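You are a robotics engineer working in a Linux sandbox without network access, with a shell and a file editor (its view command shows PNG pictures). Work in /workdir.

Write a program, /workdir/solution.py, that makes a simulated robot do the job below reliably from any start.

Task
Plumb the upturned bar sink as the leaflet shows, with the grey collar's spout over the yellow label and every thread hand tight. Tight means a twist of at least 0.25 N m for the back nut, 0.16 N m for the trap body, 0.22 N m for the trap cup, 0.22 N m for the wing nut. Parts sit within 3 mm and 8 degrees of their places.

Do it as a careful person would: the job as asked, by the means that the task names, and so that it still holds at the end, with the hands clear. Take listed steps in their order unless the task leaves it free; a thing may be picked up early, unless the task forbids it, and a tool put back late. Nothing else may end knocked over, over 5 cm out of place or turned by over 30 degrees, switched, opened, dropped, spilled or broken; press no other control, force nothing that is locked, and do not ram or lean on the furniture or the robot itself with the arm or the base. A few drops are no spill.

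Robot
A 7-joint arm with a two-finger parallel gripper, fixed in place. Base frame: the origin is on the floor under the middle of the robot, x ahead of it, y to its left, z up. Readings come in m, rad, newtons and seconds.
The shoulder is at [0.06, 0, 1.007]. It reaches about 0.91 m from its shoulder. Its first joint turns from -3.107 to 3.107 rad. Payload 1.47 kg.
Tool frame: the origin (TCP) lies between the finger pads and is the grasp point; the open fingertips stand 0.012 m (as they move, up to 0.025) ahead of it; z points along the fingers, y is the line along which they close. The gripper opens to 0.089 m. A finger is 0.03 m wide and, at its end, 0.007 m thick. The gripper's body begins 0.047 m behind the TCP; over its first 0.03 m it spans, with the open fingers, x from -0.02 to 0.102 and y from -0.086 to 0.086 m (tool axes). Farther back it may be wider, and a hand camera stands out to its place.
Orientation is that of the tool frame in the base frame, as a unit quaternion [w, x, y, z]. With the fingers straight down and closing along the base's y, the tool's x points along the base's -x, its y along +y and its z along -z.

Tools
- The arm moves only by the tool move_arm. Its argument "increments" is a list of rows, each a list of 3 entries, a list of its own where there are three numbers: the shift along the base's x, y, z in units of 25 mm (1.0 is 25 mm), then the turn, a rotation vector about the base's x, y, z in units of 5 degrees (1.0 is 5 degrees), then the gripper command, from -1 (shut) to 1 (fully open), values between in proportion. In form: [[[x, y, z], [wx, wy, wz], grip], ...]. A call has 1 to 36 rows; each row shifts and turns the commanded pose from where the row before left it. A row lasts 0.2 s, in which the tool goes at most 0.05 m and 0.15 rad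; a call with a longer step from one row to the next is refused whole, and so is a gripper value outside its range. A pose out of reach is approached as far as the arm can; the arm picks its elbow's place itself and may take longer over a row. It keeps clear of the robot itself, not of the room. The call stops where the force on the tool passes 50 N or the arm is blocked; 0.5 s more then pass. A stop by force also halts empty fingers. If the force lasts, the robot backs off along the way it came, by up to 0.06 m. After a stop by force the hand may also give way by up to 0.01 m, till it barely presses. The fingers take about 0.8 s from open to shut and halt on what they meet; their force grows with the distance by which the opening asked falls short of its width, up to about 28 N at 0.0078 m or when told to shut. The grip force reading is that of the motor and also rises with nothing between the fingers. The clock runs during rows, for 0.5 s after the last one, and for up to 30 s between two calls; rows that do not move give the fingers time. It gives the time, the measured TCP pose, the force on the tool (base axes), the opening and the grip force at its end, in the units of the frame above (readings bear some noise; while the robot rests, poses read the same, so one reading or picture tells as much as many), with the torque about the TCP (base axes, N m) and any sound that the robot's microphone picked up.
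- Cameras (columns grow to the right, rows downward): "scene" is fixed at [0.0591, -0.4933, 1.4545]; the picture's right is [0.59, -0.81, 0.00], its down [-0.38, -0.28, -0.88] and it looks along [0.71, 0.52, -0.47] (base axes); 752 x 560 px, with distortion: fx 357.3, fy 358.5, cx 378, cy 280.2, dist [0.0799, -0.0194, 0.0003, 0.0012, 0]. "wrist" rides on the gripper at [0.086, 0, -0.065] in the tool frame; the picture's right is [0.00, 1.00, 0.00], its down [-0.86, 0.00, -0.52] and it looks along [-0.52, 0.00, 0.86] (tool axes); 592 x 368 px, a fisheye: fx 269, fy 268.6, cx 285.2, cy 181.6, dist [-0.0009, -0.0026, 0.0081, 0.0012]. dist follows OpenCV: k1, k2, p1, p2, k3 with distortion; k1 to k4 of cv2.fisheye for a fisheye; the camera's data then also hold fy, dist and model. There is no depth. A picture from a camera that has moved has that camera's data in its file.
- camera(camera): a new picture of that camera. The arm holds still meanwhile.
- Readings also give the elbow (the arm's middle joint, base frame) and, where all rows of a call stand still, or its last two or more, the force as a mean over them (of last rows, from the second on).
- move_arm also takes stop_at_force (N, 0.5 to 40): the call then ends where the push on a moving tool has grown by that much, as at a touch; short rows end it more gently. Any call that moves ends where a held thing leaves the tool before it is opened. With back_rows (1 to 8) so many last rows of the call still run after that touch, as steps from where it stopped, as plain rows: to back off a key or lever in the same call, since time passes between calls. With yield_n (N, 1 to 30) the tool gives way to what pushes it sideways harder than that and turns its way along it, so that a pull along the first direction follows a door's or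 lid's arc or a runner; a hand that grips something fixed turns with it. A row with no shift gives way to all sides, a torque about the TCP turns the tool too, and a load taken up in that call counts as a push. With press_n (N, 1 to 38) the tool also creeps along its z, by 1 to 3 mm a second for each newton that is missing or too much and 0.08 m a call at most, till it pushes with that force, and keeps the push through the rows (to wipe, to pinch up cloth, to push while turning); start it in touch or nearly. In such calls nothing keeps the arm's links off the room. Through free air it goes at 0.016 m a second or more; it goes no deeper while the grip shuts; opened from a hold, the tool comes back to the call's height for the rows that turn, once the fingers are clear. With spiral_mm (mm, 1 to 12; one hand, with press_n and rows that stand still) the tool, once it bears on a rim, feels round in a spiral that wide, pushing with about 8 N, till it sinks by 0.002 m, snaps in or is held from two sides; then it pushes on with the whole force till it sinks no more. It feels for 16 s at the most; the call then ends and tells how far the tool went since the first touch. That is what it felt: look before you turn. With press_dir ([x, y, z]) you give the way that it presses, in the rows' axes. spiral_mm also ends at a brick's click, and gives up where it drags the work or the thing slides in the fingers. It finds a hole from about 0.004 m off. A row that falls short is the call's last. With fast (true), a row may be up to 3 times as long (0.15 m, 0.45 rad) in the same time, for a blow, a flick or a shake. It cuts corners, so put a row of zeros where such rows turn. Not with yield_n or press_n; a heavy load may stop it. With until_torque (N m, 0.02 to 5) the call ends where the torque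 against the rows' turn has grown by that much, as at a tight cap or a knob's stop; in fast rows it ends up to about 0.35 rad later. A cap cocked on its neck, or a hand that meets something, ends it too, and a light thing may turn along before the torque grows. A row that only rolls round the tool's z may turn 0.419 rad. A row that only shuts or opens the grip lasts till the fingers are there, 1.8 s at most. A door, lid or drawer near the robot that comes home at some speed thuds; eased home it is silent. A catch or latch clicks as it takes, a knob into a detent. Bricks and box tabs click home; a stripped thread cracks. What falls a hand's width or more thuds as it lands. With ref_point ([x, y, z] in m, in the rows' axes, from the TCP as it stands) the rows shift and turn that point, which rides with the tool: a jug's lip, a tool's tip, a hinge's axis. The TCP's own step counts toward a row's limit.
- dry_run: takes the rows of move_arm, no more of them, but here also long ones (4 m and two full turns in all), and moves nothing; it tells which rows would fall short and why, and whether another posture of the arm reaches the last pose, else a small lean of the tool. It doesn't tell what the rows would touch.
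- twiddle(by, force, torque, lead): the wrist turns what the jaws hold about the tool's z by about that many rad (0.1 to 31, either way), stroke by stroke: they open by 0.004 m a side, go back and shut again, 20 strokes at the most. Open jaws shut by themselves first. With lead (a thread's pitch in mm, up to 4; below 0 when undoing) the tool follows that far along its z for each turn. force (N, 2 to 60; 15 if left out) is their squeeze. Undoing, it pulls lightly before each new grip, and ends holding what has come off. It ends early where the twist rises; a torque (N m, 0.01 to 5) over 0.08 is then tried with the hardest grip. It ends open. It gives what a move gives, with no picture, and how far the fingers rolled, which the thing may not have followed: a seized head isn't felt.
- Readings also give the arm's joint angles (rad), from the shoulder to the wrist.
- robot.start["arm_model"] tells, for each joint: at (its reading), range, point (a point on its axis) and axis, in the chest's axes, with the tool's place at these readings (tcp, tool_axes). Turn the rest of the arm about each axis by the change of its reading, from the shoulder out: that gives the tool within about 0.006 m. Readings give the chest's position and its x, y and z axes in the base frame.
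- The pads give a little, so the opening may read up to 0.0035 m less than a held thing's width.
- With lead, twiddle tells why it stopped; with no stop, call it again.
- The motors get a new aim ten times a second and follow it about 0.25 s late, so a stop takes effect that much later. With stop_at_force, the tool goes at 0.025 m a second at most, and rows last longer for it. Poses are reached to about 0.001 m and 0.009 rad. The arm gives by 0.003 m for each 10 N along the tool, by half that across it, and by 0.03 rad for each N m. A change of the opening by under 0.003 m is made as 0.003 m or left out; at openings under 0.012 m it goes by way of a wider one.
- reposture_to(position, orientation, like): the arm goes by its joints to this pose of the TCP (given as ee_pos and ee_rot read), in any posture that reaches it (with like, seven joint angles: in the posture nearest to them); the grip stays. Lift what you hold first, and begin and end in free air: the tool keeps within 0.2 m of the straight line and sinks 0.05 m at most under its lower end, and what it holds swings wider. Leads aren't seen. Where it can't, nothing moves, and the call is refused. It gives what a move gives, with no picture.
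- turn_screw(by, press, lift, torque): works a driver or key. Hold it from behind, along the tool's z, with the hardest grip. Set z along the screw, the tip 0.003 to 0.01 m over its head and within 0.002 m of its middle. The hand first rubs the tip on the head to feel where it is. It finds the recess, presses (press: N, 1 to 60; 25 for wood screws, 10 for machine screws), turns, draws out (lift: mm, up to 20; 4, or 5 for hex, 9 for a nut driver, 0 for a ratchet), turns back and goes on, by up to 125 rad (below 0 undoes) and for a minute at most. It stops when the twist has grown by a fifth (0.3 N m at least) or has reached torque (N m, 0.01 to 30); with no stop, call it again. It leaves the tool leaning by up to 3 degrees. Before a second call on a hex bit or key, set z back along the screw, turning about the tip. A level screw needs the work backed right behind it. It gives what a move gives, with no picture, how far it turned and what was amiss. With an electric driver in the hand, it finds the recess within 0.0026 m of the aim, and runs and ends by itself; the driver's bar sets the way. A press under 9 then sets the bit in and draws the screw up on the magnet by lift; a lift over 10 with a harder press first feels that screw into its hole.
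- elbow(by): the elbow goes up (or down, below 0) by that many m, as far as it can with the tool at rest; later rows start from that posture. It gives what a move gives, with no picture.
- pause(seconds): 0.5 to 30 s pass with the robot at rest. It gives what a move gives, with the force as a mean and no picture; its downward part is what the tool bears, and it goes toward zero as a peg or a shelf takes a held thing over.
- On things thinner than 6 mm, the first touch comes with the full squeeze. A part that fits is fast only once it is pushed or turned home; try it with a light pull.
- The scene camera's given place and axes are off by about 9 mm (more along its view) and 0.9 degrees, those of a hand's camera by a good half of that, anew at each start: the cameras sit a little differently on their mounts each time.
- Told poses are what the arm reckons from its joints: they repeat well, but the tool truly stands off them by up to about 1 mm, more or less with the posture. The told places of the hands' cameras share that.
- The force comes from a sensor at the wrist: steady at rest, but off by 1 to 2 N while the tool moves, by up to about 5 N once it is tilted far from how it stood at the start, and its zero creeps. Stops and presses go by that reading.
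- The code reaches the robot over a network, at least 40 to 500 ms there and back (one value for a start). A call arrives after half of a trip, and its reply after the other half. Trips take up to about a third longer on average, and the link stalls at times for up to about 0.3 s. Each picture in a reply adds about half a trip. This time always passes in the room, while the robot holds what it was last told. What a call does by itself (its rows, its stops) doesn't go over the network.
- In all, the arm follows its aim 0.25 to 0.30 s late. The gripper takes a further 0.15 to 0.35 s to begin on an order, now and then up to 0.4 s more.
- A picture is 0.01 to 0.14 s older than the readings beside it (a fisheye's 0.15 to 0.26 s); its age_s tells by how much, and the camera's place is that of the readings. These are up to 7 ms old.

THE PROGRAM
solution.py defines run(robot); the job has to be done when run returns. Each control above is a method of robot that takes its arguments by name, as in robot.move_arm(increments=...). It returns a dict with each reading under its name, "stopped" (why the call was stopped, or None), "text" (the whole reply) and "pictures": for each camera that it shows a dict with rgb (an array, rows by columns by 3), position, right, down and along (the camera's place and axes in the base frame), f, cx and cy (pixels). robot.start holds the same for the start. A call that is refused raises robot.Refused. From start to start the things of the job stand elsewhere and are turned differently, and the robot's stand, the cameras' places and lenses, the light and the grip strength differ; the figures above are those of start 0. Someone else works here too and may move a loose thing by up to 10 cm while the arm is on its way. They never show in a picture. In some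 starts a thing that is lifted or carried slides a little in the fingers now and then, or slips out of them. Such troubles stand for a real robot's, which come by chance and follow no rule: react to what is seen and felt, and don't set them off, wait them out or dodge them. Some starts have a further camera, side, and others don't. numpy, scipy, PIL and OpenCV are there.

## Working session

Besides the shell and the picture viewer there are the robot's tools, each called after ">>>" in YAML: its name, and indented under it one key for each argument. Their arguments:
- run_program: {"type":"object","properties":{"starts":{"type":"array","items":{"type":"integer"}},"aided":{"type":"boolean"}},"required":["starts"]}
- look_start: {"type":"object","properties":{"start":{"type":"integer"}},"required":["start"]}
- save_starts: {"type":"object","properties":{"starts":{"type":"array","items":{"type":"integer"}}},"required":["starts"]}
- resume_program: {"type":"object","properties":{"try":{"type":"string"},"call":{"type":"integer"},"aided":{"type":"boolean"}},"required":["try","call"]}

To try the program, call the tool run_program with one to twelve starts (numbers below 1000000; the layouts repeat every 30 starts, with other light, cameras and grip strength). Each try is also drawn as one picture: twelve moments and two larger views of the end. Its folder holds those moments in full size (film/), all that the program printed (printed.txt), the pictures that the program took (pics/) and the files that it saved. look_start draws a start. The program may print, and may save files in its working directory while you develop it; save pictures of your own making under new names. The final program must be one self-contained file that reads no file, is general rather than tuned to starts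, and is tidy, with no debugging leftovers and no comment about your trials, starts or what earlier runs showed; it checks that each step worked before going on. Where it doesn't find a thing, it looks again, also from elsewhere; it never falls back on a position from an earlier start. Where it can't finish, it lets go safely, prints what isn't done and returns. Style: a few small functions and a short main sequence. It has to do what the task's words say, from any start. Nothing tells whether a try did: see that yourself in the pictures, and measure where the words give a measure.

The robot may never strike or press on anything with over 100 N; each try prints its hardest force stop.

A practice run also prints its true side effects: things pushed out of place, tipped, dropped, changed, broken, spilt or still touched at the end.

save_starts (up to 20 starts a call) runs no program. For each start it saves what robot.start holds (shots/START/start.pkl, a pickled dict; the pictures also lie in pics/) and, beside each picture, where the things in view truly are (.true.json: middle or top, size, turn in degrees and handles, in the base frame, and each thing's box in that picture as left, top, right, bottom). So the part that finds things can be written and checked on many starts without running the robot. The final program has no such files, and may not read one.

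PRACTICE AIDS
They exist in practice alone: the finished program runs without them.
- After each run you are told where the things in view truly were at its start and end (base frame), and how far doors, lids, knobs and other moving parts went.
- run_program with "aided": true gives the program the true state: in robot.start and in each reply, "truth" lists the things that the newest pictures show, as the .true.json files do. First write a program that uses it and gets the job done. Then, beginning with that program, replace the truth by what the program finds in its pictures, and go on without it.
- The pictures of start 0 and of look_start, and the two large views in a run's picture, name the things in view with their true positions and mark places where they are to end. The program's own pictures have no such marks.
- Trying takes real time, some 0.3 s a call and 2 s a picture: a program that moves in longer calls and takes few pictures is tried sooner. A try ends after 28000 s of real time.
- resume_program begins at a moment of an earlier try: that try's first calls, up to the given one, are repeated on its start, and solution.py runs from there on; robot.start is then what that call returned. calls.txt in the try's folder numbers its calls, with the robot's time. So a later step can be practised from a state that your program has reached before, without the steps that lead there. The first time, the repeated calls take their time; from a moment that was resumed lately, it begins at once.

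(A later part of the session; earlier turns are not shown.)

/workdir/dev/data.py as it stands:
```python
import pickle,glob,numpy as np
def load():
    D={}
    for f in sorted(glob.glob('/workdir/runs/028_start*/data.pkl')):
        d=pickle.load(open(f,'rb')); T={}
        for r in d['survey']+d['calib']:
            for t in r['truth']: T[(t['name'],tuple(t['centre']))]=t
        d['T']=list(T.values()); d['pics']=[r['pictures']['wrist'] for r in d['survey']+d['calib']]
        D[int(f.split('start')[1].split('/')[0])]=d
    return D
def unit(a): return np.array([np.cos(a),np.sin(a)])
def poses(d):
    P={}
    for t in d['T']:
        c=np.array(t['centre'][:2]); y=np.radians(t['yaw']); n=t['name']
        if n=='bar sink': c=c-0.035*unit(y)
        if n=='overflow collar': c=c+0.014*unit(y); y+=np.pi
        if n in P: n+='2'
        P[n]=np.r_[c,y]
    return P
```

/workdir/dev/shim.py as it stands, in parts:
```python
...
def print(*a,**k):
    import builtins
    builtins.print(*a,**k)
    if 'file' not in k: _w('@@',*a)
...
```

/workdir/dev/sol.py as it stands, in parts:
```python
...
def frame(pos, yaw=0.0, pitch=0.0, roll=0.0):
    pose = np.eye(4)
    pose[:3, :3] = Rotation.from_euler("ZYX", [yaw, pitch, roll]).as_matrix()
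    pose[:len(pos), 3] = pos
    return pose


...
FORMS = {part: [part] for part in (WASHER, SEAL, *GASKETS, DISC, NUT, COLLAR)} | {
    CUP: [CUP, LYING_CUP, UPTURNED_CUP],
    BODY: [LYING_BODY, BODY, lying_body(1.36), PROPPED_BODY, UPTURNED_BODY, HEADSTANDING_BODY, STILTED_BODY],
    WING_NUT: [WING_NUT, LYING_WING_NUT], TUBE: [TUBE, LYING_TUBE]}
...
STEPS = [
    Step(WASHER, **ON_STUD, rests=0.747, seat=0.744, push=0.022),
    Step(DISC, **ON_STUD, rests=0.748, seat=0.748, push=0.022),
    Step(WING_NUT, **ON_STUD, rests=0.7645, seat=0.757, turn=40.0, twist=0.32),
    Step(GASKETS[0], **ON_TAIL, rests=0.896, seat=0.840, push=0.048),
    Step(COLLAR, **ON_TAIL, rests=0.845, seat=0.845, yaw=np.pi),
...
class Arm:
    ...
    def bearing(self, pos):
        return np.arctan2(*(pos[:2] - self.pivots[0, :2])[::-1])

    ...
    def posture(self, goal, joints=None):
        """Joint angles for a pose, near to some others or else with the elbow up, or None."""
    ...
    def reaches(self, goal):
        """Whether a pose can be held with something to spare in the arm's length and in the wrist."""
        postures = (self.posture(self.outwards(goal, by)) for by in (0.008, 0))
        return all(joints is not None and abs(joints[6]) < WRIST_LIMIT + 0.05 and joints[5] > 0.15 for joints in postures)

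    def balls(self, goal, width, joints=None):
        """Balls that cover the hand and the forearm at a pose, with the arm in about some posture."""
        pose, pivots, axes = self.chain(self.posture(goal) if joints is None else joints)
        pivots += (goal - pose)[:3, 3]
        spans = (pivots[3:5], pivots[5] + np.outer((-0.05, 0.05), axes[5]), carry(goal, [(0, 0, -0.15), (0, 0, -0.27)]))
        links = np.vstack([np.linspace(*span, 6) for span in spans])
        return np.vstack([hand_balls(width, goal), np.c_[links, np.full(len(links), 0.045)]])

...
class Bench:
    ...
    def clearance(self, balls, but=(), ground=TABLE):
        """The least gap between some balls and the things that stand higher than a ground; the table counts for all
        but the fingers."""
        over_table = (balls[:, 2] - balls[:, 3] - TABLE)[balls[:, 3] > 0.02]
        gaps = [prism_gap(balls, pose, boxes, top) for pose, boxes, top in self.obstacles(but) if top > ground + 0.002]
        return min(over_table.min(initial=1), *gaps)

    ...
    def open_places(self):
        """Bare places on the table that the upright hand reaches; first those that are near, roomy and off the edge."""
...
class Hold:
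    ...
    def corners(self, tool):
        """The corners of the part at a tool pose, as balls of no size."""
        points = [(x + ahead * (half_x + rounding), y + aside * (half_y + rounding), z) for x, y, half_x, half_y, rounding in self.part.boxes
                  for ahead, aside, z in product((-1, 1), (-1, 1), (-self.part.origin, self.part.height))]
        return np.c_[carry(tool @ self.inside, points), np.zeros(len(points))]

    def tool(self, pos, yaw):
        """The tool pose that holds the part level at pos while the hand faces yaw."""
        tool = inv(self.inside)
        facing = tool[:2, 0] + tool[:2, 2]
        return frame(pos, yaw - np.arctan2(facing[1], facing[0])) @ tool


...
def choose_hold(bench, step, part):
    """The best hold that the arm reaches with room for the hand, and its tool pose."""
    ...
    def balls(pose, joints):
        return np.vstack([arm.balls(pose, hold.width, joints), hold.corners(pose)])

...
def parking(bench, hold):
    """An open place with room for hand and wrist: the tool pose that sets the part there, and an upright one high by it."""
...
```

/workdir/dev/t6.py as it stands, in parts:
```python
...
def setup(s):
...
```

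View /tmp/a.png

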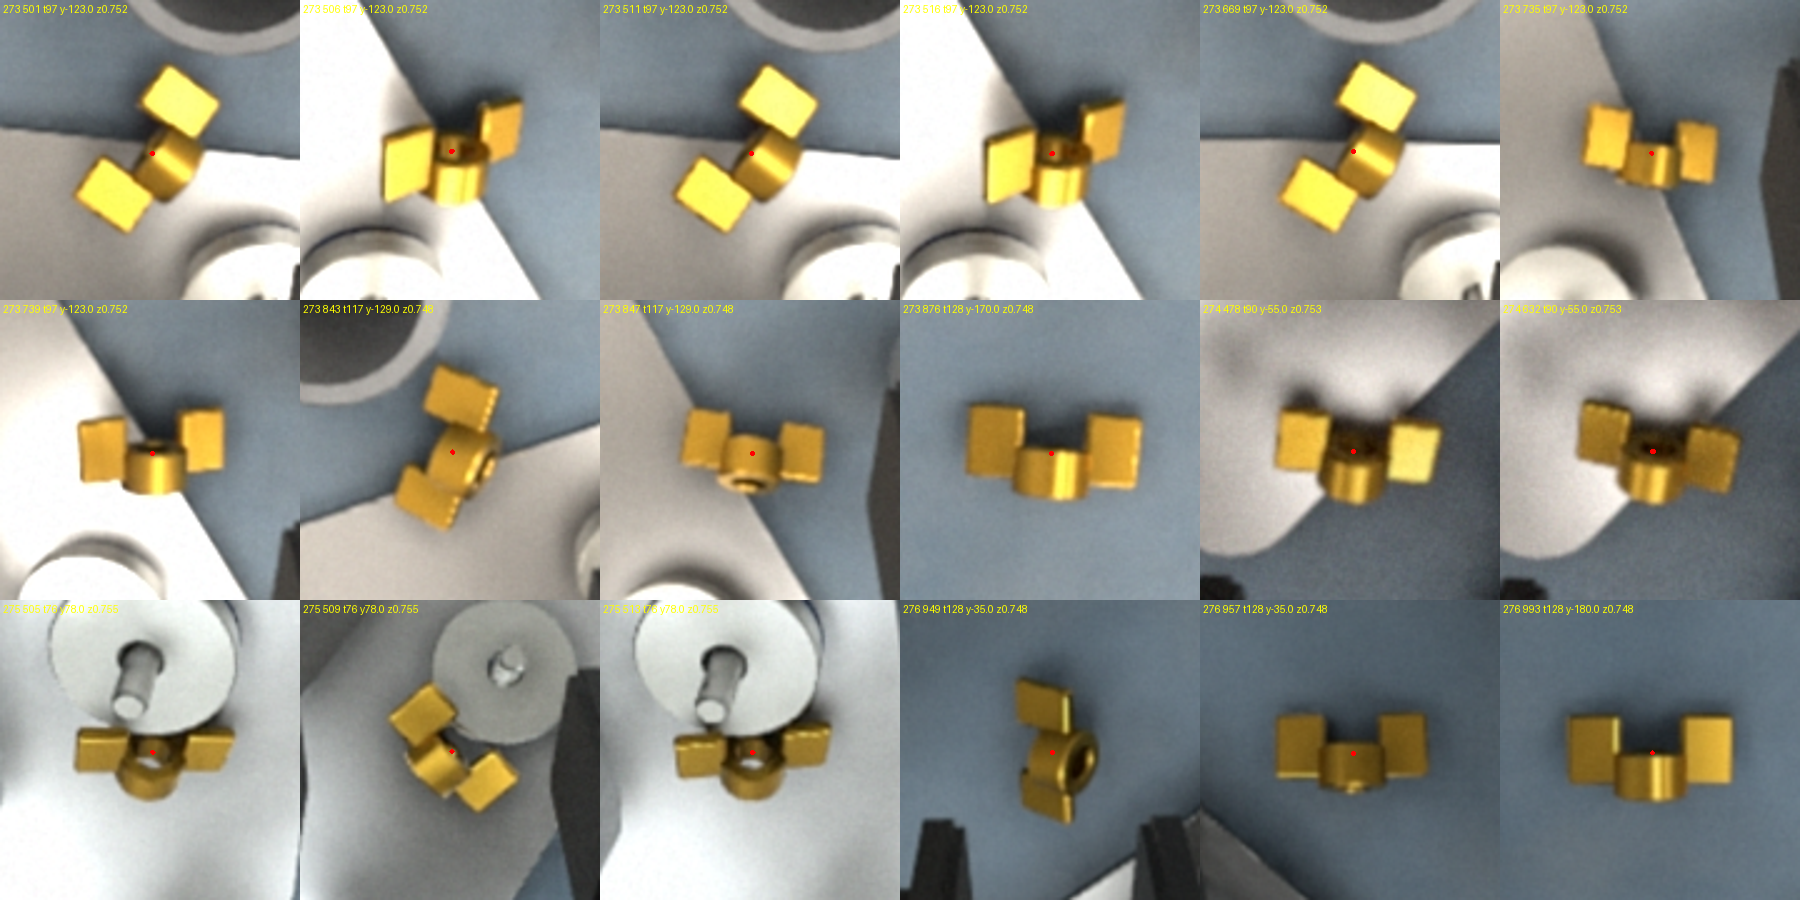

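```bash
cd /workdir/runs; grep "^## \(survey\|locate\|took\|rake\) \(wing\|clamp\)\|@@ " 049_start277/log.txt | awk '/clamp disc: INJECTED/{f=1} f' | cut -c1-210 | head -70; echo; grep -h "^## wings" 04[4-9]*/log.txt | sed 's/.*share=\([0-9.]*\).*tilt \(.*\)/\1 \2/;s/.*share=\([0-9.]*\) at.*/\1 unaided/' | sort | tr '\n' ';'
```

```text
@@ clamp disc: INJECTED DROP at [0.163 0.1   0.071]
## survey wing nut score=0.81 form=0 at [ 0.696 -0.092  0.74 ] yaw 114.6 ERR [-1.  0.  0.] 173.6 tilt 0
## survey clamp disc score=0.37 form=0 at [0.6879 0.2875 0.743 ] yaw 0.0 ERR [ 9.9 10.5 -0.5] 168.0 tilt 0
## locate clamp disc score=0.28 share=0.77 slant=0.0 form=0 all=[[0.28, 0.77]] at [0.6778 0.2762 0.743 ] yaw 0.0 ERR [-0.2 -0.8 -0.5] 168.0 tilt 0
## locate clamp disc score=0.28 share=0.72 slant=0.0 form=0 all=[[0.28, 0.72]] at [0.6779 0.2764 0.743 ] yaw 0.0 ERR [-0.1 -0.6 -0.5] 168.0 tilt 0
## took clamp disc  at [0.6778 0.2766 0.743 ] yaw 24.1 ERR [-0.2 -1.4 -1.5] -167.9 tilt 0
@@ clamp disc: INJECTED DROP at [0.163 0.078 0.072]
## survey wing nut score=0.77 form=0 at [ 0.696 -0.092  0.74 ] yaw 120.3 ERR [-1.  0.  0.] 179.3 tilt 0
## survey clamp disc score=0.25 form=0 at [ 0.495 -0.413  0.74 ] yaw 0.0 ERR [-182.  -669.    -3.5] 155.0 tilt 0
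## locate clamp disc score=0.0 share=0.02 slant=0.0 form=0 all=[[0.0, 0.02]] at [ 0.5027 -0.3852  0.74  ] yaw 0.0 ERR [-174.3 -641.2   -3.5] 155.0 tilt 0
## survey clamp disc score=0.25 form=0 at [ 0.306 -0.068  0.74 ] yaw 0.0 ERR [-371.  -324.    -3.5] 155.0 tilt 0
## locate clamp disc score=0.01 share=0.26 slant=0.0 form=0 all=[[0.01, 0.26]] at [ 0.2817 -0.0892  0.74  ] yaw 0.0 ERR [-395.3 -345.2   -3.5] 155.0 tilt 0
## survey clamp disc score=0.24 form=0 at [ 0.582 -0.302  0.74 ] yaw 0.0 ERR [ -95.  -558.    -3.5] 155.0 tilt 0
## locate clamp disc score=0.07 share=0.3 slant=20.54 form=0 all=[[0.07, 0.3]] at [ 0.5842 -0.2575  0.713 ] yaw -1.4 ERR [ -92.8 -513.5  -30.5] 153.6 tilt 0
## survey clamp disc score=0.23 form=0 at [0.522 0.382 0.74 ] yaw 0.0 ERR [-155.   126.    -3.5] 155.0 tilt 0
## locate clamp disc score=0.02 share=0.16 slant=0.0 form=0 all=[[0.02, 0.16]] at [0.5047 0.4023 0.74  ] yaw 0.0 ERR [-172.3  146.3   -3.5] 155.0 tilt 0
@@ clamp disc: it is not on its post
## survey wing nut score=0.85 form=0 at [ 0.696 -0.092  0.74 ] yaw 114.6 ERR [-1.  0.  0.] 173.6 tilt 0
## survey clamp disc score=0.32 form=0 at [ 0.312 -0.038  0.74 ] yaw 0.0 ERR [-365.  -294.    -3.5] 155.0 tilt 0
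## locate clamp disc score=0.0 share=0.0 slant=0.0 form=0 all=[[0.0, 0.0]] at [ 0.332 -0.054  0.74 ] yaw 0.0 ERR [-345.  -310.    -3.5] 155.0 tilt 0
## survey clamp disc score=0.27 form=0 at [ 0.54  -0.362  0.74 ] yaw 0.0 ERR [-137.  -618.    -3.5] 155.0 tilt 0
## locate clamp disc score=0.0 share=0.0 slant=0.0 form=0 all=[[0.0, 0.0]] at [ 0.56  -0.348  0.74 ] yaw 0.0 ERR [-117.  -604.    -3.5] 155.0 tilt 0
## survey clamp disc score=0.19 form=0 at [ 0.312 -0.038  0.74 ] yaw 0.0 ERR [-365.  -294.    -3.5] 155.0 tilt 0
## locate clamp disc score=0.0 share=0.0 slant=0.0 form=0 all=[[0.0, 0.0]] at [ 0.333 -0.055  0.74 ] yaw 0.0 ERR [-344.  -311.    -3.5] 155.0 tilt 0
## rake clamp disc  at [ 0.312 -0.038  0.74 ] yaw 0.0 ERR [-365.  -294.    -3.5] 155.0 tilt 0
@@ clamp disc: it is not on its post
## survey wing nut score=0.82 form=0 at [ 0.696 -0.092  0.74 ] yaw 114.6 ERR [-1.  0.  0.] 173.6 tilt 0
## survey clamp disc score=0.33 form=0 at [ 0.312 -0.008  0.74 ] yaw 0.0 ERR [-365.  -264.    -3.5] 155.0 tilt 0
## locate clamp disc score=0.0 share=0.0 slant=0.0 form=0 all=[[0.0, 0.0]] at [ 0.316 -0.03   0.74 ] yaw 0.0 ERR [-361.  -286.    -3.5] 155.0 tilt 0
## survey clamp disc score=0.23 form=0 at [0.42  0.478 0.74 ] yaw 0.0 ERR [-257.   222.    -3.5] 155.0 tilt 0
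## locate clamp disc score=0.04 share=0.47 slant=18.62 form=0 all=[[0.04, 0.47]] at [0.3755 0.4475 0.7139] yaw -0.5 ERR [-301.5  191.5  -29.6] 154.5 tilt 0
## survey clamp disc score=0.2 form=0 at [ 0.312 -0.008  0.74 ] yaw 0.0 ERR [-365.  -264.    -3.5] 155.0 tilt 0
## locate clamp disc score=0.0 share=0.0 slant=0.0 form=0 all=[[0.0, 0.0]] at [ 0.325 -0.026  0.74 ] yaw 0.0 ERR [-352.  -282.    -3.5] 155.0 tilt 0
## rake clamp disc  at [ 0.312 -0.008  0.74 ] yaw 0.0 ERR [-365.  -264.    -3.5] 155.0 tilt 0
@@ clamp disc: it is not on its post
## survey wing nut score=0.77 form=0 at [ 0.696 -0.092  0.74 ] yaw 120.3 ERR [-1.  0.  0.] 179.3 tilt 0
## survey clamp disc score=0.2 form=0 at [0.6907 0.2459 0.743 ] yaw 0.0 ERR [ 13.7 -10.1  -0.5] 155.0 tilt 0
## locate clamp disc score=0.16 share=0.72 slant=0.0 form=0 all=[[0.16, 0.72]] at [0.6766 0.255  0.743 ] yaw 0.0 ERR [-0.4 -1.  -0.5] 155.0 tilt 0
## locate clamp disc score=0.16 share=0.69 slant=0.0 form=0 all=[[0.16, 0.69]] at [0.6771 0.255  0.743 ] yaw 0.0 ERR [ 0.1 -1.  -0.5] 155.0 tilt 0
## took clamp disc  at [0.677  0.2554 0.743 ] yaw 22.5 ERR [ 0.  -0.6 -0.5] 177.5 tilt 0
@@ clamp disc: INJECTED DROP at [ 0.162 -0.092  0.077]
## survey wing nut score=0.86 form=0 at [ 0.696 -0.092  0.74 ] yaw 114.6 ERR [-1.  0.  0.] 173.6 tilt 0
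## survey clamp disc score=0.19 form=0 at [ 0.282 -0.05   0.74 ] yaw 0.0 ERR [-387.  -135.    -3.5] -168.0 tilt 0
## locate clamp disc score=0.28 share=0.25 slant=0.0 form=0 all=[[0.28, 0.25]] at [ 0.267  -0.0736  0.74  ] yaw 0.0 ERR [-402.  -158.6   -3.5] -168.0 tilt 0
## survey clamp disc score=0.17 form=0 at [0.664  0.0983 0.743 ] yaw 0.0 ERR [-5.  13.3 -0.5] -168.0 tilt 0
## locate clamp disc score=0.14 share=0.77 slant=0.0 form=0 all=[[0.14, 0.77]] at [0.6686 0.0836 0.743 ] yaw 0.0 ERR [-0.4 -1.4 -0.5] -168.0 tilt 0
## locate clamp disc score=0.14 share=0.76 slant=0.0 form=0 all=[[0.14, 0.76]] at [0.669  0.0835 0.743 ] yaw 0.0 ERR [ 0.  -1.5 -0.5] -168.0 tilt 0
## took clamp disc  at [0.669  0.0832 0.743 ] yaw 7.8 ERR [ 0.  -0.8 -0.5] -160.2 tilt 0
## locate wing nut score=0.63 share=0.69 slant=0.0 form=0 all=[[0.63, 0.69], [0.45, 0.32]] at [ 0.6966 -0.0928  0.74  ] yaw 117.1 ERR [-0.4 -0.8  0. ] 176.1 tilt 0
## took wing nut  at [ 0.6964 -0.0929  0.74  ] yaw -62.9 ERR [-0.6 -0.9  0. ] -3.9 tilt 0
@@ wing nut: INJECTED DROP at [ 0.122 -0.039  0.105]
## survey wing nut score=0.32 form=0 at [0.6309 0.1404 0.743 ] yaw 166.2 ERR [-0.1 -0.6 -1. ] -175.8 tilt 0
## locate wing nut score=0.18 share=0.26 slant=0.0 form=0 all=[[0.18, 0.26], [0.1, 0.27]] at [0.6444 0.1379 0.743 ] yaw -141.8 ERR [13.4 -3.1 -1. ] -123.8 tilt 0
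## survey wing nut score=0.19 form=0 at [0.6309 0.1404 0.743 ] yaw 166.2 ERR [-0.1 -0.6 -1. ] -175.8 tilt 0
## locate wing nut score=0.17 share=0.25 slant=0.0 form=0 all=[[0.17, 0.25], [0.09, 0.25]] at [0.644  0.1379 0.743 ] yaw -137.7 ERR [13.  -3.1 -1. ] -119.7 tilt 0
## rake wing nut  at [0.6309 0.1404 0.743 ] yaw 0.0 ERR [-0.1 -0.6 -1. ] 18.0 tilt 0
@@ wing nut: its thread does not run to a tight seat
## survey wing nut score=0.09 form=0 at [0.6303 0.1411 0.743 ] yaw 154.7 ERR [-0.7  0.1 -1. ] 172.7 tilt 0
## locate wing nut score=0.44 share=0.57 slant=0.0 form=0 all=[[0.44, 0.57], [0.3, 0.33]] at [0.6303 0.1394 0.743 ] yaw 162.1 ERR [-0.7 -1.6 -1. ] -179.9 tilt 0
## locate wing nut score=0.43 share=0.34 slant=0.0 form=0 all=[[0.43, 0.34], [0.26, 0.3]] at [0.6352 0.1385 0.743 ] yaw -132.8 ERR [ 4.2 -2.5 -1. ] -114.8 tilt 0
@@ wing nut: it is not where it was seen
## survey wing nut score=0.11 form=0 at [0.631  0.1406 0.743 ] yaw 160.4 ERR [ 0.  -0.4 -1. ] 178.4 tilt 0
## locate wing nut score=0.18 share=0.29 slant=0.0 form=0 all=[[0.18, 0.29], [0.09, 0.31]] at [0.6402 0.1397 0.743 ] yaw -118.7 ERR [ 9.2 -1.3 -1. ] -100.7 tilt 0
## rake wing nut  at [0.631  0.1406 0.743 ] yaw 0.0 ERR [ 0.  -0.4 -1. ] 18.0 tilt 0
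@@ wing nut: its thread does not run to a tight seat
## survey wing nut score=0.07 form=0 at [0.6312 0.1402 0.743 ] yaw 166.2 ERR [ 0.2 -0.8 -1. ] -175.8 tilt 0
## locate wing nut score=0.14 share=0.25 slant=0.0 form=0 all=[[0.14, 0.25], [0.08, 0.21]] at [0.644  0.1334 0.743 ] yaw -32.4 ERR [13.  -7.6 -1. ] -14.4 tilt 0
## rake wing nut  at [0.6312 0.1402 0.743 ] yaw 0.0 ERR [ 0.2 -0.8 -1. ] 18.0 tilt 0
@@ wing nut: its thread does not run to a tight seat
## survey wing nut score=0.09 form=1 at [0.4061 0.21   0.743 ] yaw 40.1 ERR [-224.9   69.    -1. ] 58.1 tilt 0

0.15 97;0.17 117;0.2 77;0.21 77;0.21 77;0.23 0;0.23 76;0.23 77;0.24 90;0.24 97;0.26 77;0.26 77;0.26 90;0.27 0;0.27 0;0.27 77;0.28 0;0.28 0;0.28 0;0.29 0;0.29 0;0.3 0;0.31 0;0.31 0;0.32 128;0.34 90;0.34 90;0.36 128;0.45 0;0.53 0;0.54 unaided;0.55 0;0.55 0;0.57 0;0.58 0;0.59 0;0.59 0;0.59 0;0.59 0;0.59 unaided;0.6 0;0.6 0;0.6 0;0.6 0;0.61 0;0.61 0;0.61 unaided;0.62 0;0.62 0;0.63 unaided;0.64 0;0.64 0;0.65 0;0.66 0;0.66 unaided;0.67 0;0.67 0;0.67 unaided;
```

```bash
cd /workdir/runs; for r in 273 275; do echo == $r; grep "^## \(survey\|locate\|took\|rake\) \(clamp\)\|@@ clamp" 049_start$r/log.txt | awk '/clamp disc: INJECTED/{f=1} f' | cut -c1-210 | head -30; done; grep -h "^## wings" 049*/log.txt | cut -c1-150
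```

```text
== 273
@@ clamp disc: INJECTED DROP at [0.173 0.074 0.096]
## survey clamp disc score=0.37 form=0 at [ 0.6026 -0.0089  0.743 ] yaw 0.0 ERR [ -0.4 -16.9  -0.5] -65.0 tilt 0
## locate clamp disc score=0.28 share=0.67 slant=0.0 form=0 all=[[0.28, 0.67]] at [0.6029 0.0079 0.743 ] yaw 0.0 ERR [-0.1 -0.1 -0.5] -65.0 tilt 0
## locate clamp disc score=0.28 share=0.52 slant=0.0 form=0 all=[[0.28, 0.52]] at [0.6036 0.0077 0.743 ] yaw 0.0 ERR [ 0.6 -0.3 -0.5] -65.0 tilt 0
## took clamp disc  at [0.6033 0.008  0.743 ] yaw 46.7 ERR [ 0.3  0.  -1.5] -14.3 tilt 0
@@ clamp disc: INJECTED DROP at [0.167 0.019 0.075]
## survey clamp disc score=0.33 form=0 at [0.5545 0.0242 0.743 ] yaw 0.0 ERR [ 5.5 13.2 -3.5] 65.0 tilt 7
## locate clamp disc score=0.27 share=0.41 slant=0.0 form=0 all=[[0.27, 0.41]] at [0.5498 0.0108 0.743 ] yaw 0.0 ERR [ 0.8 -0.2 -3.5] 65.0 tilt 7
## locate clamp disc score=0.27 share=0.57 slant=7.74 form=0 all=[[0.27, 0.57]] at [0.5487 0.0107 0.7471] yaw -4.2 ERR [-0.3 -0.3  0.6] 60.8 tilt 7
## locate clamp disc score=0.27 share=0.48 slant=8.25 form=0 all=[[0.27, 0.48]] at [0.5185 0.0442 0.7276] yaw -0.1 ERR [-30.5  33.2 -18.9] 64.9 tilt 7
@@ clamp disc: the hand finds no room to take it
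## survey clamp disc score=0.35 form=0 at [0.5544 0.0243 0.743 ] yaw 0.0 ERR [ 5.4 13.3 -3.5] 65.0 tilt 7
## locate clamp disc score=0.28 share=0.57 slant=33.34 form=0 all=[[0.28, 0.57]] at [0.5524 0.0059 0.7393] yaw 3.0 ERR [ 3.4 -5.1 -7.2] 68.0 tilt 7
## locate clamp disc score=0.28 share=0.57 slant=8.2 form=0 all=[[0.28, 0.57]] at [0.5488 0.0119 0.7465] yaw 0.4 ERR [-0.2  0.9 -0. ] 65.4 tilt 7
## locate clamp disc score=0.28 share=0.47 slant=36.3 form=0 all=[[0.28, 0.47]] at [0.5398 0.0211 0.7347] yaw 9.3 ERR [ -9.2  10.1 -11.8] 74.3 tilt 7
## locate clamp disc score=0.27 share=0.52 slant=0.0 form=0 all=[[0.27, 0.52]] at [0.5436 0.0161 0.7347] yaw 0.0 ERR [ -5.4   5.1 -11.8] 65.0 tilt 7
## survey clamp disc score=0.27 form=0 at [ 0.5544 -0.0057  0.743 ] yaw 0.0 ERR [  5.4 -16.7  -3.5] 65.0 tilt 7
## locate clamp disc score=0.21 share=0.4 slant=0.0 form=0 all=[[0.21, 0.4]] at [0.5484 0.0129 0.743 ] yaw 0.0 ERR [-0.6  1.9 -3.5] 65.0 tilt 7
## locate clamp disc score=0.28 share=0.53 slant=7.9 form=0 all=[[0.28, 0.53]] at [0.5488 0.0105 0.7476] yaw -3.7 ERR [-0.2 -0.5  1.1] 61.3 tilt 7
## locate clamp disc score=0.28 share=0.46 slant=7.61 form=0 all=[[0.28, 0.46]] at [0.5192 0.0436 0.7284] yaw -0.4 ERR [-29.8  32.6 -18.1] 64.6 tilt 7
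@@ clamp disc: the hand finds no room to take it
## survey clamp disc score=0.31 form=0 at [ 0.558 -0.05   0.74 ] yaw 0.0 ERR [  9.  -61.   -6.5] 65.0 tilt 7
## locate clamp disc score=0.27 share=0.11 slant=0.0 form=0 all=[[0.27, 0.11]] at [ 0.5572 -0.0729  0.74  ] yaw 0.0 ERR [  8.2 -83.9  -6.5] 65.0 tilt 7
## survey clamp disc score=0.26 form=0 at [ 0.5545 -0.0059  0.743 ] yaw 0.0 ERR [  5.5 -16.9  -3.5] 65.0 tilt 7
## locate clamp disc score=0.21 share=0.38 slant=0.0 form=0 all=[[0.21, 0.38]] at [0.5484 0.0131 0.743 ] yaw 0.0 ERR [-0.6  2.1 -3.5] 65.0 tilt 7
## locate clamp disc score=0.26 share=0.38 slant=0.0 form=0 all=[[0.26, 0.38]] at [0.5487 0.0128 0.743 ] yaw 0.0 ERR [-0.3  1.8 -3.5] 65.0 tilt 7
## took clamp disc  at [0.5493 0.0132 0.743 ] yaw -55.7 ERR [-0.7  1.2 -3.5] 9.3 tilt 7
@@ clamp disc: INJECTED DROP at [ 0.177 -0.05   0.091]
## survey clamp disc score=0.19 form=0 at [ 0.4794 -0.0027  0.743 ] yaw 0.0 ERR [  1.4 -18.7  -0.5] 47.0 tilt 0
## locate clamp disc score=0.14 share=0.61 slant=0.0 form=0 all=[[0.14, 0.61]] at [0.4781 0.0149 0.743 ] yaw 0.0 ERR [ 0.1 -1.1 -0.5] 47.0 tilt 0
== 275
@@ clamp disc: INJECTED DROP at [0.184 0.073 0.07 ]
## survey clamp disc score=0.46 form=0 at [ 0.5575 -0.0374  0.743 ] yaw 0.0 ERR [ 1.5 -3.4 -0.5] -139.0 tilt 9
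## locate clamp disc score=0.37 share=0.56 slant=0.0 form=0 all=[[0.37, 0.56]] at [ 0.5566 -0.0342  0.743 ] yaw 0.0 ERR [ 0.6 -0.2 -0.5] -139.0 tilt 9
## locate clamp disc score=0.37 share=0.56 slant=0.0 form=0 all=[[0.37, 0.56]] at [ 0.5565 -0.0341  0.743 ] yaw 0.0 ERR [ 0.5 -0.1 -0.5] -139.0 tilt 9
## took clamp disc  at [ 0.5565 -0.0343  0.743 ] yaw -3.9 ERR [ 0.5 -0.3 -0.5] -142.9 tilt 9
@@ clamp disc: INJECTED DROP at [0.162 0.017 0.093]
## survey clamp disc score=0.34 form=0 at [ 0.4735 -0.0223  0.743 ] yaw 0.0 ERR [ 2.5 -2.3 -3.5] -92.0 tilt 168
## locate clamp disc score=0.25 share=0.58 slant=28.51 form=0 all=[[0.25, 0.58]] at [ 0.4724 -0.0145  0.7406] yaw -2.6 ERR [ 1.4  5.5 -5.9] -94.6 tilt 168
## locate clamp disc score=0.25 share=0.68 slant=19.73 form=0 all=[[0.25, 0.68]] at [ 0.4677 -0.0212  0.744 ] yaw -2.8 ERR [-3.3 -1.2 -2.5] -94.8 tilt 168
## locate clamp disc score=0.25 share=0.6 slant=12.96 form=0 all=[[0.25, 0.6]] at [ 0.4706 -0.0196  0.7456] yaw 1.2 ERR [-0.4  0.4 -0.9] -90.8 tilt 168
## locate clamp disc score=0.25 share=0.71 slant=14.4 form=0 all=[[0.25, 0.71]] at [ 0.4714 -0.0186  0.7473] yaw 1.2 ERR [0.4 1.4 0.8] -90.8 tilt 168
## locate clamp disc score=0.25 share=0.57 slant=6.14 form=0 all=[[0.25, 0.57]] at [ 0.4725 -0.0244  0.7404] yaw 1.9 ERR [ 1.5 -4.4 -6.1] -90.1 tilt 168
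## locate clamp disc score=0.25 share=0.7 slant=22.9 form=0 all=[[0.25, 0.7]] at [ 0.4691 -0.0169  0.7439] yaw -1.8 ERR [-1.9  3.1 -2.6] -93.8 tilt 168
## locate clamp disc score=0.25 share=0.7 slant=14.09 form=0 all=[[0.25, 0.7]] at [ 0.4714 -0.0188  0.7469] yaw 1.8 ERR [0.4 1.2 0.4] -90.2 tilt 168
## locate clamp disc score=0.25 share=0.54 slant=7.38 form=0 all=[[0.25, 0.54]] at [ 0.4731 -0.0277  0.7321] yaw 1.3 ERR [  2.1  -7.7 -14.4] -90.7 tilt 168
@@ clamp disc: it cannot be made out
## survey clamp disc score=0.38 form=0 at [ 0.498 -0.2    0.74 ] yaw 0.0 ERR [  27.  -180.    -6.5] -92.0 tilt 168
## locate clamp disc score=0.51 share=0.22 slant=0.0 form=0 all=[[0.51, 0.22]] at [ 0.5056 -0.1875  0.74  ] yaw 0.0 ERR [  34.6 -167.5   -6.5] -92.0 tilt 168
@@ clamp disc: it is not where it was seen
## survey clamp disc score=0.34 form=0 at [ 0.4736 -0.0193  0.743 ] yaw 0.0 ERR [ 2.6  0.7 -3.5] -92.0 tilt 168
## locate clamp disc score=0.25 share=0.55 slant=9.15 form=0 all=[[0.25, 0.55]] at [ 0.4708 -0.0212  0.7484] yaw 1.6 ERR [-0.2 -1.2  1.9] -90.4 tilt 168
## locate clamp disc score=0.25 share=0.61 slant=12.14 form=0 all=[[0.25, 0.61]] at [ 0.4714 -0.0196  0.7461] yaw 3.3 ERR [ 0.4  0.4 -0.4] -88.7 tilt 168
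## locate clamp disc score=0.25 share=0.52 slant=38.33 form=0 all=[[0.25, 0.52]] at [ 0.4714 -0.0074  0.7357] yaw 3.4 ERR [  0.4  12.6 -10.8] -88.6 tilt 168
## locate clamp disc score=0.22 share=0.54 slant=23.54 form=0 all=[[0.22, 0.54]] at [ 0.467  -0.0178  0.7449] yaw -0.9 ERR [-4.   2.2 -1.6] -92.9 tilt 168
## locate clamp disc score=0.25 share=0.51 slant=12.21 form=0 all=[[0.25, 0.51]] at [ 0.4687 -0.0189  0.7435] yaw -3.0 ERR [-2.3  1.1 -3. ] -95.0 tilt 168
## locate clamp disc score=0.25 share=0.62 slant=12.83 form=0 all=[[0.25, 0.62]] at [ 0.4713 -0.019   0.746 ] yaw 0.1 ERR [ 0.3  1.  -0.5] -91.9 tilt 168
## took clamp disc  at [ 0.4714 -0.019   0.746 ] yaw 99.7 ERR [-0.6  1.  -0.5] 7.7 tilt 169
@@ clamp disc: INJECTED DROP at [ 0.14  -0.074  0.089]
## survey clamp disc score=0.36 form=0 at [ 0.4735 -0.0223  0.743 ] yaw 0.0 ERR [ 4.5 -0.3 -2.5] -91.0 tilt 168
## locate clamp disc score=0.27 share=0.54 slant=31.25 form=0 all=[[0.27, 0.54]] at [ 0.4703 -0.0167  0.7413] yaw 1.2 ERR [ 1.3  5.3 -4.2] -89.8 tilt 168
## wings wing nut share=0.24 at [0.5275 0.0365 0.7645] yaw 120.6 ERR [-35.5  43.5  22.5] -116.4 tilt 97
## wings wing nut share=0.15 at [0.5288 0.033  0.757 ] yaw 55.8 ERR [-34.2  40.   15. ] 178.8 tilt 97
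## wings wing nut share=0.17 at [0.5296 0.0316 0.757 ] yaw 131.4 ERR [-38.4  44.6  19. ] -99.6 tilt 117
## wings wing nut share=0.24 at [0.5146 0.0885 0.7645] yaw 125.9 ERR [59.6 32.5 21.5] -179.1 tilt 90
## wings wing nut share=0.23 at [0.4861 0.0066 0.7645] yaw 38.2 ERR [31.1 -3.4 19.5] -39.8 tilt 76
## wings wing nut share=0.36 at [0.6078 0.1835 0.7645] yaw 134.7 ERR [-105.2   28.5   22.5] 64.7 tilt 128
## wings wing nut share=0.34 at [0.6093 0.1808 0.757 ] yaw 132.4 ERR [-139.7   51.8   18. ] 78.4 tilt 90
## wings wing nut share=0.34 at [0.6091 0.1809 0.757 ] yaw 133.4 ERR [-145.9   97.9   18. ] 129.4 tilt 90
## wings wing nut share=0.26 at [0.6068 0.1854 0.757 ] yaw 41.8 ERR [-156.2  150.4   18. ] 35.8 tilt 90
## wings wing nut share=0.32 at [0.6056 0.1856 0.757 ] yaw 47.8 ERR [-171.4  110.6   19. ] 82.8 tilt 128
## wings wing nut share=0.29 at [0.6547 0.1763 0.7645] yaw 105.3 ERR [23.7 35.3 20.5] 123.3 tilt 0
## wings wing nut share=0.28 at [0.6583 0.1792 0.757 ] yaw 17.7 ERR [27.3 38.2 13. ] 35.7 tilt 0
## wings wing nut share=0.27 at [0.6586 0.1793 0.757 ] yaw 21.9 ERR [27.6 38.3 13. ] 39.9 tilt 0
## wings wing nut share=0.28 at [0.6594 0.1785 0.757 ] yaw 22.4 ERR [28.4 37.5 13. ] 40.4 tilt 0
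## wings wing nut share=0.31 at [0.6585 0.1793 0.757 ] yaw 15.5 ERR [28.5 38.3 13. ] 33.5 tilt 0
## wings wing nut share=0.27 at [0.6576 0.1796 0.757 ] yaw 20.9 ERR [27.6 38.6 13. ] 38.9 tilt 0
## wings wing nut share=0.3 at [0.6589 0.179  0.757 ] yaw 16.0 ERR [28.9 38.  13. ] 34.0 tilt 0
## wings wing nut share=0.29 at [0.6598 0.1791 0.757 ] yaw 17.2 ERR [29.8 38.1 13. ] 35.2 tilt 0
## wings wing nut share=0.31 at [0.6597 0.1791 0.757 ] yaw 23.6 ERR [29.7 38.1 13. ] 41.6 tilt 0
## wings wing nut share=0.28 at [0.6593 0.1793 0.757 ] yaw 19.2 ERR [29.3 38.3 13. ] 37.2 tilt 0
## wings wing nut share=0.23 at [0.3441 0.0393 0.7645] yaw 53.7 ERR [ -3.9 -74.7  20.5] -11.3 tilt 0
## wings wing nut share=0.6 at [0.3464 0.0389 0.7643] yaw 161.8 ERR [-0.6 -0.1  0.3] -176.2 tilt 0
```

```bash
cd /workdir/runs; for r in 273 274 277; do echo == $r; grep -A7 "^## rake wing" 049_start$r/log.txt | grep "rake" | cut -c1-230 | head -14; done; cd ../dev; cat t19.py; grep -B3 -A3 "took wing" ../runs/049_start276/log.txt | tail -8 | cut -c1-200
```

```text
== 273
## rake wing nut  at [ 0.564 -0.005  0.74 ] yaw 0.0 ERR [ 1.  2. -2.] 123.0 tilt 97
517 915.5 seek>rake>travel mov [0.5713, -0.0032, 0.971] y-0.42 t25 j0.41 F[0.3, 0.1, -0.7] T0.0 o0.0553 g0.2 
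518 916.5 seek>rake>travel mov [0.5377, -0.0026, 0.9708] y-0.42 t25 j0.42 F[0.2, 0.3, -0.4] T0.01 o0.0553 g0.1 
519 918.8 seek>rake>travel rep [0.5234, -0.0029, 0.971] y-1.27 t22 j1.65 F[0.4, -0.2, -0.1] T-0.03 o0.0553 g0.1 
520 924.3 seek>rake>travel mov [0.5235, -0.0036, 0.8508] y-1.27 t22 j1.82 F[0.1, -0.1, 0.0] T-0.01 o0.0 g22.7 
521 930.5 seek>rake>feel mov [0.5236, -0.0032, 0.7724] y-1.27 t22 j1.98 F[0.1, -0.2, 0.0] T-0.02 o0.0 g22.6 STOP stopped in row 27: the force on the tool changed by as much as was asked; the commanded pose now lies on the r
522 931.4 seek>rake mov [0.5168, -0.0061, 0.7823] y-1.27 t22 j1.97 F[0.2, 0.1, -0.4] T-0.03 o0.0 g22.9 
## rake wing nut  at [ 0.564 -0.005  0.74 ] yaw 0.0 ERR [ 1.  2. -2.] 123.0 tilt 97
670 1231.0 seek>rake>travel mov [0.5636, -0.005, 0.9705] y-1.54 t0 j1.54 F[0.4, -0.6, -1.3] T0.0 o0.05 g0.0 
671 1232.4 seek>rake>travel rep [0.523, -0.004, 0.9712] y-1.27 t22 j1.63 F[0.7, 0.0, -1.2] T-0.04 o0.05 g0.0 
672 1237.9 seek>rake>travel mov [0.5235, -0.0035, 0.8508] y-1.27 t22 j1.84 F[0.2, -0.5, -0.9] T-0.01 o0.0 g20.7 
673 1244.2 seek>rake>feel mov [0.5237, -0.0034, 0.7725] y-1.27 t22 j2.02 F[-0.3, -0.6, -0.5] T0.01 o0.0 g20.6 STOP stopped in row 27: the force on the tool changed by as much as was asked; the commanded pose now lies on the r
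674 1245.1 seek>rake mov [0.5171, -0.0056, 0.7818] y-1.27 t22 j2.00 F[0.5, -0.7, -1.2] T-0.02 o0.0 g21.2 
## rake wing nut  at [0.507 0.301 0.74 ] yaw 0.0 ERR [-61. 314.   2.] 129.0 tilt 117
== 274
## rake wing nut  at [0.456 0.046 0.74 ] yaw 0.0 ERR [-0. -8. -3.] 55.0 tilt 90
483 984.6 seek>rake>travel mov [0.4535, 0.0485, 0.9711] y0.80 t7 j-0.56 F[-0.2, 0.2, -0.5] T-0.01 o0.0549 g0.0 
484 988.9 seek>rake>travel rep [0.4222, 0.0697, 0.9717] y-1.86 t22 j2.33 F[0.1, 0.3, 0.0] T0.0 o0.0549 g0.0 
485 994.7 seek>rake>travel mov [0.4213, 0.0704, 0.8509] y-1.86 t22 j2.44 F[0.2, 0.0, 0.2] T0.0 o0.0 g19.4 
486 1001.3 seek>rake>feel mov [0.4219, 0.0701, 0.7724] y-1.86 t22 j2.53 F[0.1, -0.2, 0.4] T-0.01 o0.0 g19.1 STOP stopped in row 27: the force on the tool changed by as much as was asked; the commanded pose now lies on the r
487 1002.4 seek>rake mov [0.4147, 0.0722, 0.782] y-1.86 t22 j2.53 F[0.4, -0.2, -0.1] T-0.02 o0.0 g18.7 
== 277
## rake wing nut  at [0.6309 0.1404 0.743 ] yaw 0.0 ERR [-0.1 -0.6 -1. ] 18.0 tilt 0
## rake wing nut  at [0.631  0.1406 0.743 ] yaw 0.0 ERR [ 0.  -0.4 -1. ] 18.0 tilt 0
## rake wing nut  at [0.6312 0.1402 0.743 ] yaw 0.0 ERR [ 0.2 -0.8 -1. ] 18.0 tilt 0
# low carries on all layouts, from truth
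from t6 import *
for s in map(int,sys.argv[1:]):
    b=setup(s); t=time.time(); o=[]; arm=b.arm
    for st in STEPS:
        for _ in range(3):
            p=b.form(st.part)
            if p is None: break
            try: h,tool=choose_hold(b,st,p)
            except Trouble: o.append('FAIL'); break
            del b.poses[p]; b.held=h; arm.aim=arm.pose=tool; arm.joints=arm.posture(tool); done=h.final and p is st.part
            if done:
                g=raised(approach(b,st,h),st.rim-st.rests+0.045); g=g if st.post else g@frame((-0.05,0,0))
            else:
                if h.part.becomes and h.final: h.part,h.inside,h.final=h.part.becomes,h.inside@h.part.laid,False
                g0=parking(b,h)[0]; g=raised(g0,0.045); q=g0@h.inside; 
            w=next(filter(None,(low_way(b,g,bow) for bow in (0,0.1,0.2))),None)
            if w:
                J=[x[1] for x in w]; w=[x[0] for x in w]
                z=np.array([x[2,3] for x in w])-tool[2,3]; pts=np.array([tool[:3,3]]+[x[:3,3] for x in w]); L=np.cumsum(norm(np.diff(pts,axis=0),axis=1))
                room=1
                for ja,jb in zip(J,J[1:]):
                    for f in np.linspace(0,1,7):
                        j=ja+f*(jb-ja); P=arm.chain(j)[0]; C=h.corners(P); room=min(room,b.clearance(np.vstack([arm.balls(P,h.width,j),C])),C[:,2].min()-TABLE)
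                dj=abs(np.diff(J,axis=0)).max(); bad=(f'!room{room*1000:.0f}' if room<0.012 else '')+(f'!dj{dj:.1f}' if dj>0.7 else '')+('!end' if abs(J[-1]-arm.posture(w[-1])).max()>0.1 else '')
                o.append(f"{p.name.split()[-1][:3]}{'' if done else '*'}:{len(w)-1},{100*z.max():.0f}{bad}")
            else: o.append(f"{p.name.split()[-1][:3]}{'' if done else '*'}:HIGH")
            if done: break
            b.poses[h.part]=frame((*q[:2,3],TABLE+h.part.origin),heading(q))
        b.stack.append(([(st.post,0,0,0,st.part.radius)],st.seat+st.part.height)); b.top=max(b.top,st.rests+st.part.height)
    print(s,*o,round(time.time()-t),flush=True)
--
999 1910.7 pick_up>pick_up>feel mov [0.6008, -0.3082, 0.7691] y-1.57 t20 j0.80 F[-0.3, 0.5, 0.0] T-0.03 o0.0548 g0.0 
1000 1912.6 pick_up>pick_up>grip mov [0.6008, -0.3082, 0.7694] y-1.57 t20 j0.80 F[-0.2, 0.3, 0.2] T-0.03 o0.04 g27.8 
1001 pick_up camera
## took wing nut  at [ 0.6007 -0.3001  0.74  ] yaw -89.8 ERR [0.7 1.9 2. ] 90.2 tilt 128
@@ wing nut: there is no open place for it
@@ wing nut: there is no open place for it
@@ wing nut: there is no open place for it
```

```bash
cd /workdir/dev; cat > t32.py <<'EOF'
# every fallen form: hold and parking, offline
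from t6 import *
rng=np.random.default_rng(0)
for s in map(int,sys.argv[1:]):
  for st in STEPS:
    for form in FORMS[st.part]:
        if not form.becomes: continue
        b=setup(s); arm=b.arm
        for e in STEPS[:STEPS.index(st)]:
            b.poses.pop(b.form(e.part),None); b.stack.append(([(e.post,0,0,0,e.part.radius)],e.seat+e.part.height)); b.top=max(b.top,e.rests+e.part.height)
        b.poses.pop(b.form(st.part),None); P=b.open_places(); o=[]
        for k in range(4):
            p=P[rng.integers(len(P))]; b.poses[form]=frame(p+(0,0,form.origin),rng.uniform(-3,3))
            try: h,tool=choose_hold(b,st,form)
            except Trouble: o.append('NOHOLD'); continue
            del b.poses[form]; b.held=h; arm.aim=arm.pose=tool; arm.joints=arm.posture(tool); fin=h.final
            if h.final: h.part,h.inside,h.final=h.part.becomes,h.inside@h.part.laid,False
            try: g=parking(b,h)[0]; o.append(f"{'F' if fin else 's'}{1000*b.clearance(np.vstack([arm.balls(g,h.opening),h.corners(g)])):.0f}/t{np.degrees(np.arccos(-g[2,2])):.0f}")
            except Trouble:
                g=h.tool(p,arm.bearing(p)+1.3); o.append(f"NOPLACE t{np.degrees(np.arccos(-g[2,2])):.0f} r{arm.reaches(g)} {1000*b.clearance(np.vstack([arm.balls(g,h.opening,arm.joints if arm.posture(g) is None else None),h.corners(g)])):.1f}")
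        print(s,form.name,FORMS[st.part].index(form),*o,flush=True)
EOF
python3 t32.py 3 6
```

```text
3 wing nut 1 NOPLACE t74 rTrue 2.3 NOPLACE t73 rTrue 6.4 s45/t0 NOPLACE t73 rTrue -38.4
3 trap body 0 F21/t90 F21/t90 F31/t90 F31/t90
3 trap body 2 F30/t90 F31/t90 F21/t90 F31/t90
3 trap body 3 F37/t39 F37/t39 F41/t39 F67/t39
3 trap body 4 F31/t66 F24/t66 F46/t66 F46/t66
3 trap body 5 F26/t74 F26/t74 F26/t74 F26/t74
3 trap body 6 F29/t90 F30/t90 F31/t90 F31/t90
3 dip tube 1 F22/t90 F25/t90 F25/t90 F25/t90
3 trap cup 1 F31/t79 F31/t79 F31/t79 F31/t79
3 trap cup 2 F24/t74 F24/t74 F24/t74 F24/t74
6 wing nut 1 NOPLACE t73 rTrue 6.4 NOPLACE t73 rTrue 6.4 NOPLACE t73 rTrue 6.4 NOPLACE t73 rTrue 6.4
6 trap body 0 F31/t90 F31/t90 F31/t90 F31/t90
6 trap body 2 F31/t90 F31/t90 F31/t90 F31/t90
6 trap body 3 F71/t39 F71/t39 F71/t39 F42/t39
6 trap body 4 F50/t66 F40/t66 F40/t66 F40/t66
6 trap body 5 F26/t74 F26/t74 F26/t74 F26/t74
6 trap body 6 F31/t90 F31/t90 F31/t90 F31/t90
6 dip tube 1 F25/t90 F25/t90 F26/t90 F25/t90
6 trap cup 1 F31/t79 F31/t79 F31/t79 F31/t79
6 trap cup 2 F24/t74 F24/t74 F24/t74 F24/t74
```

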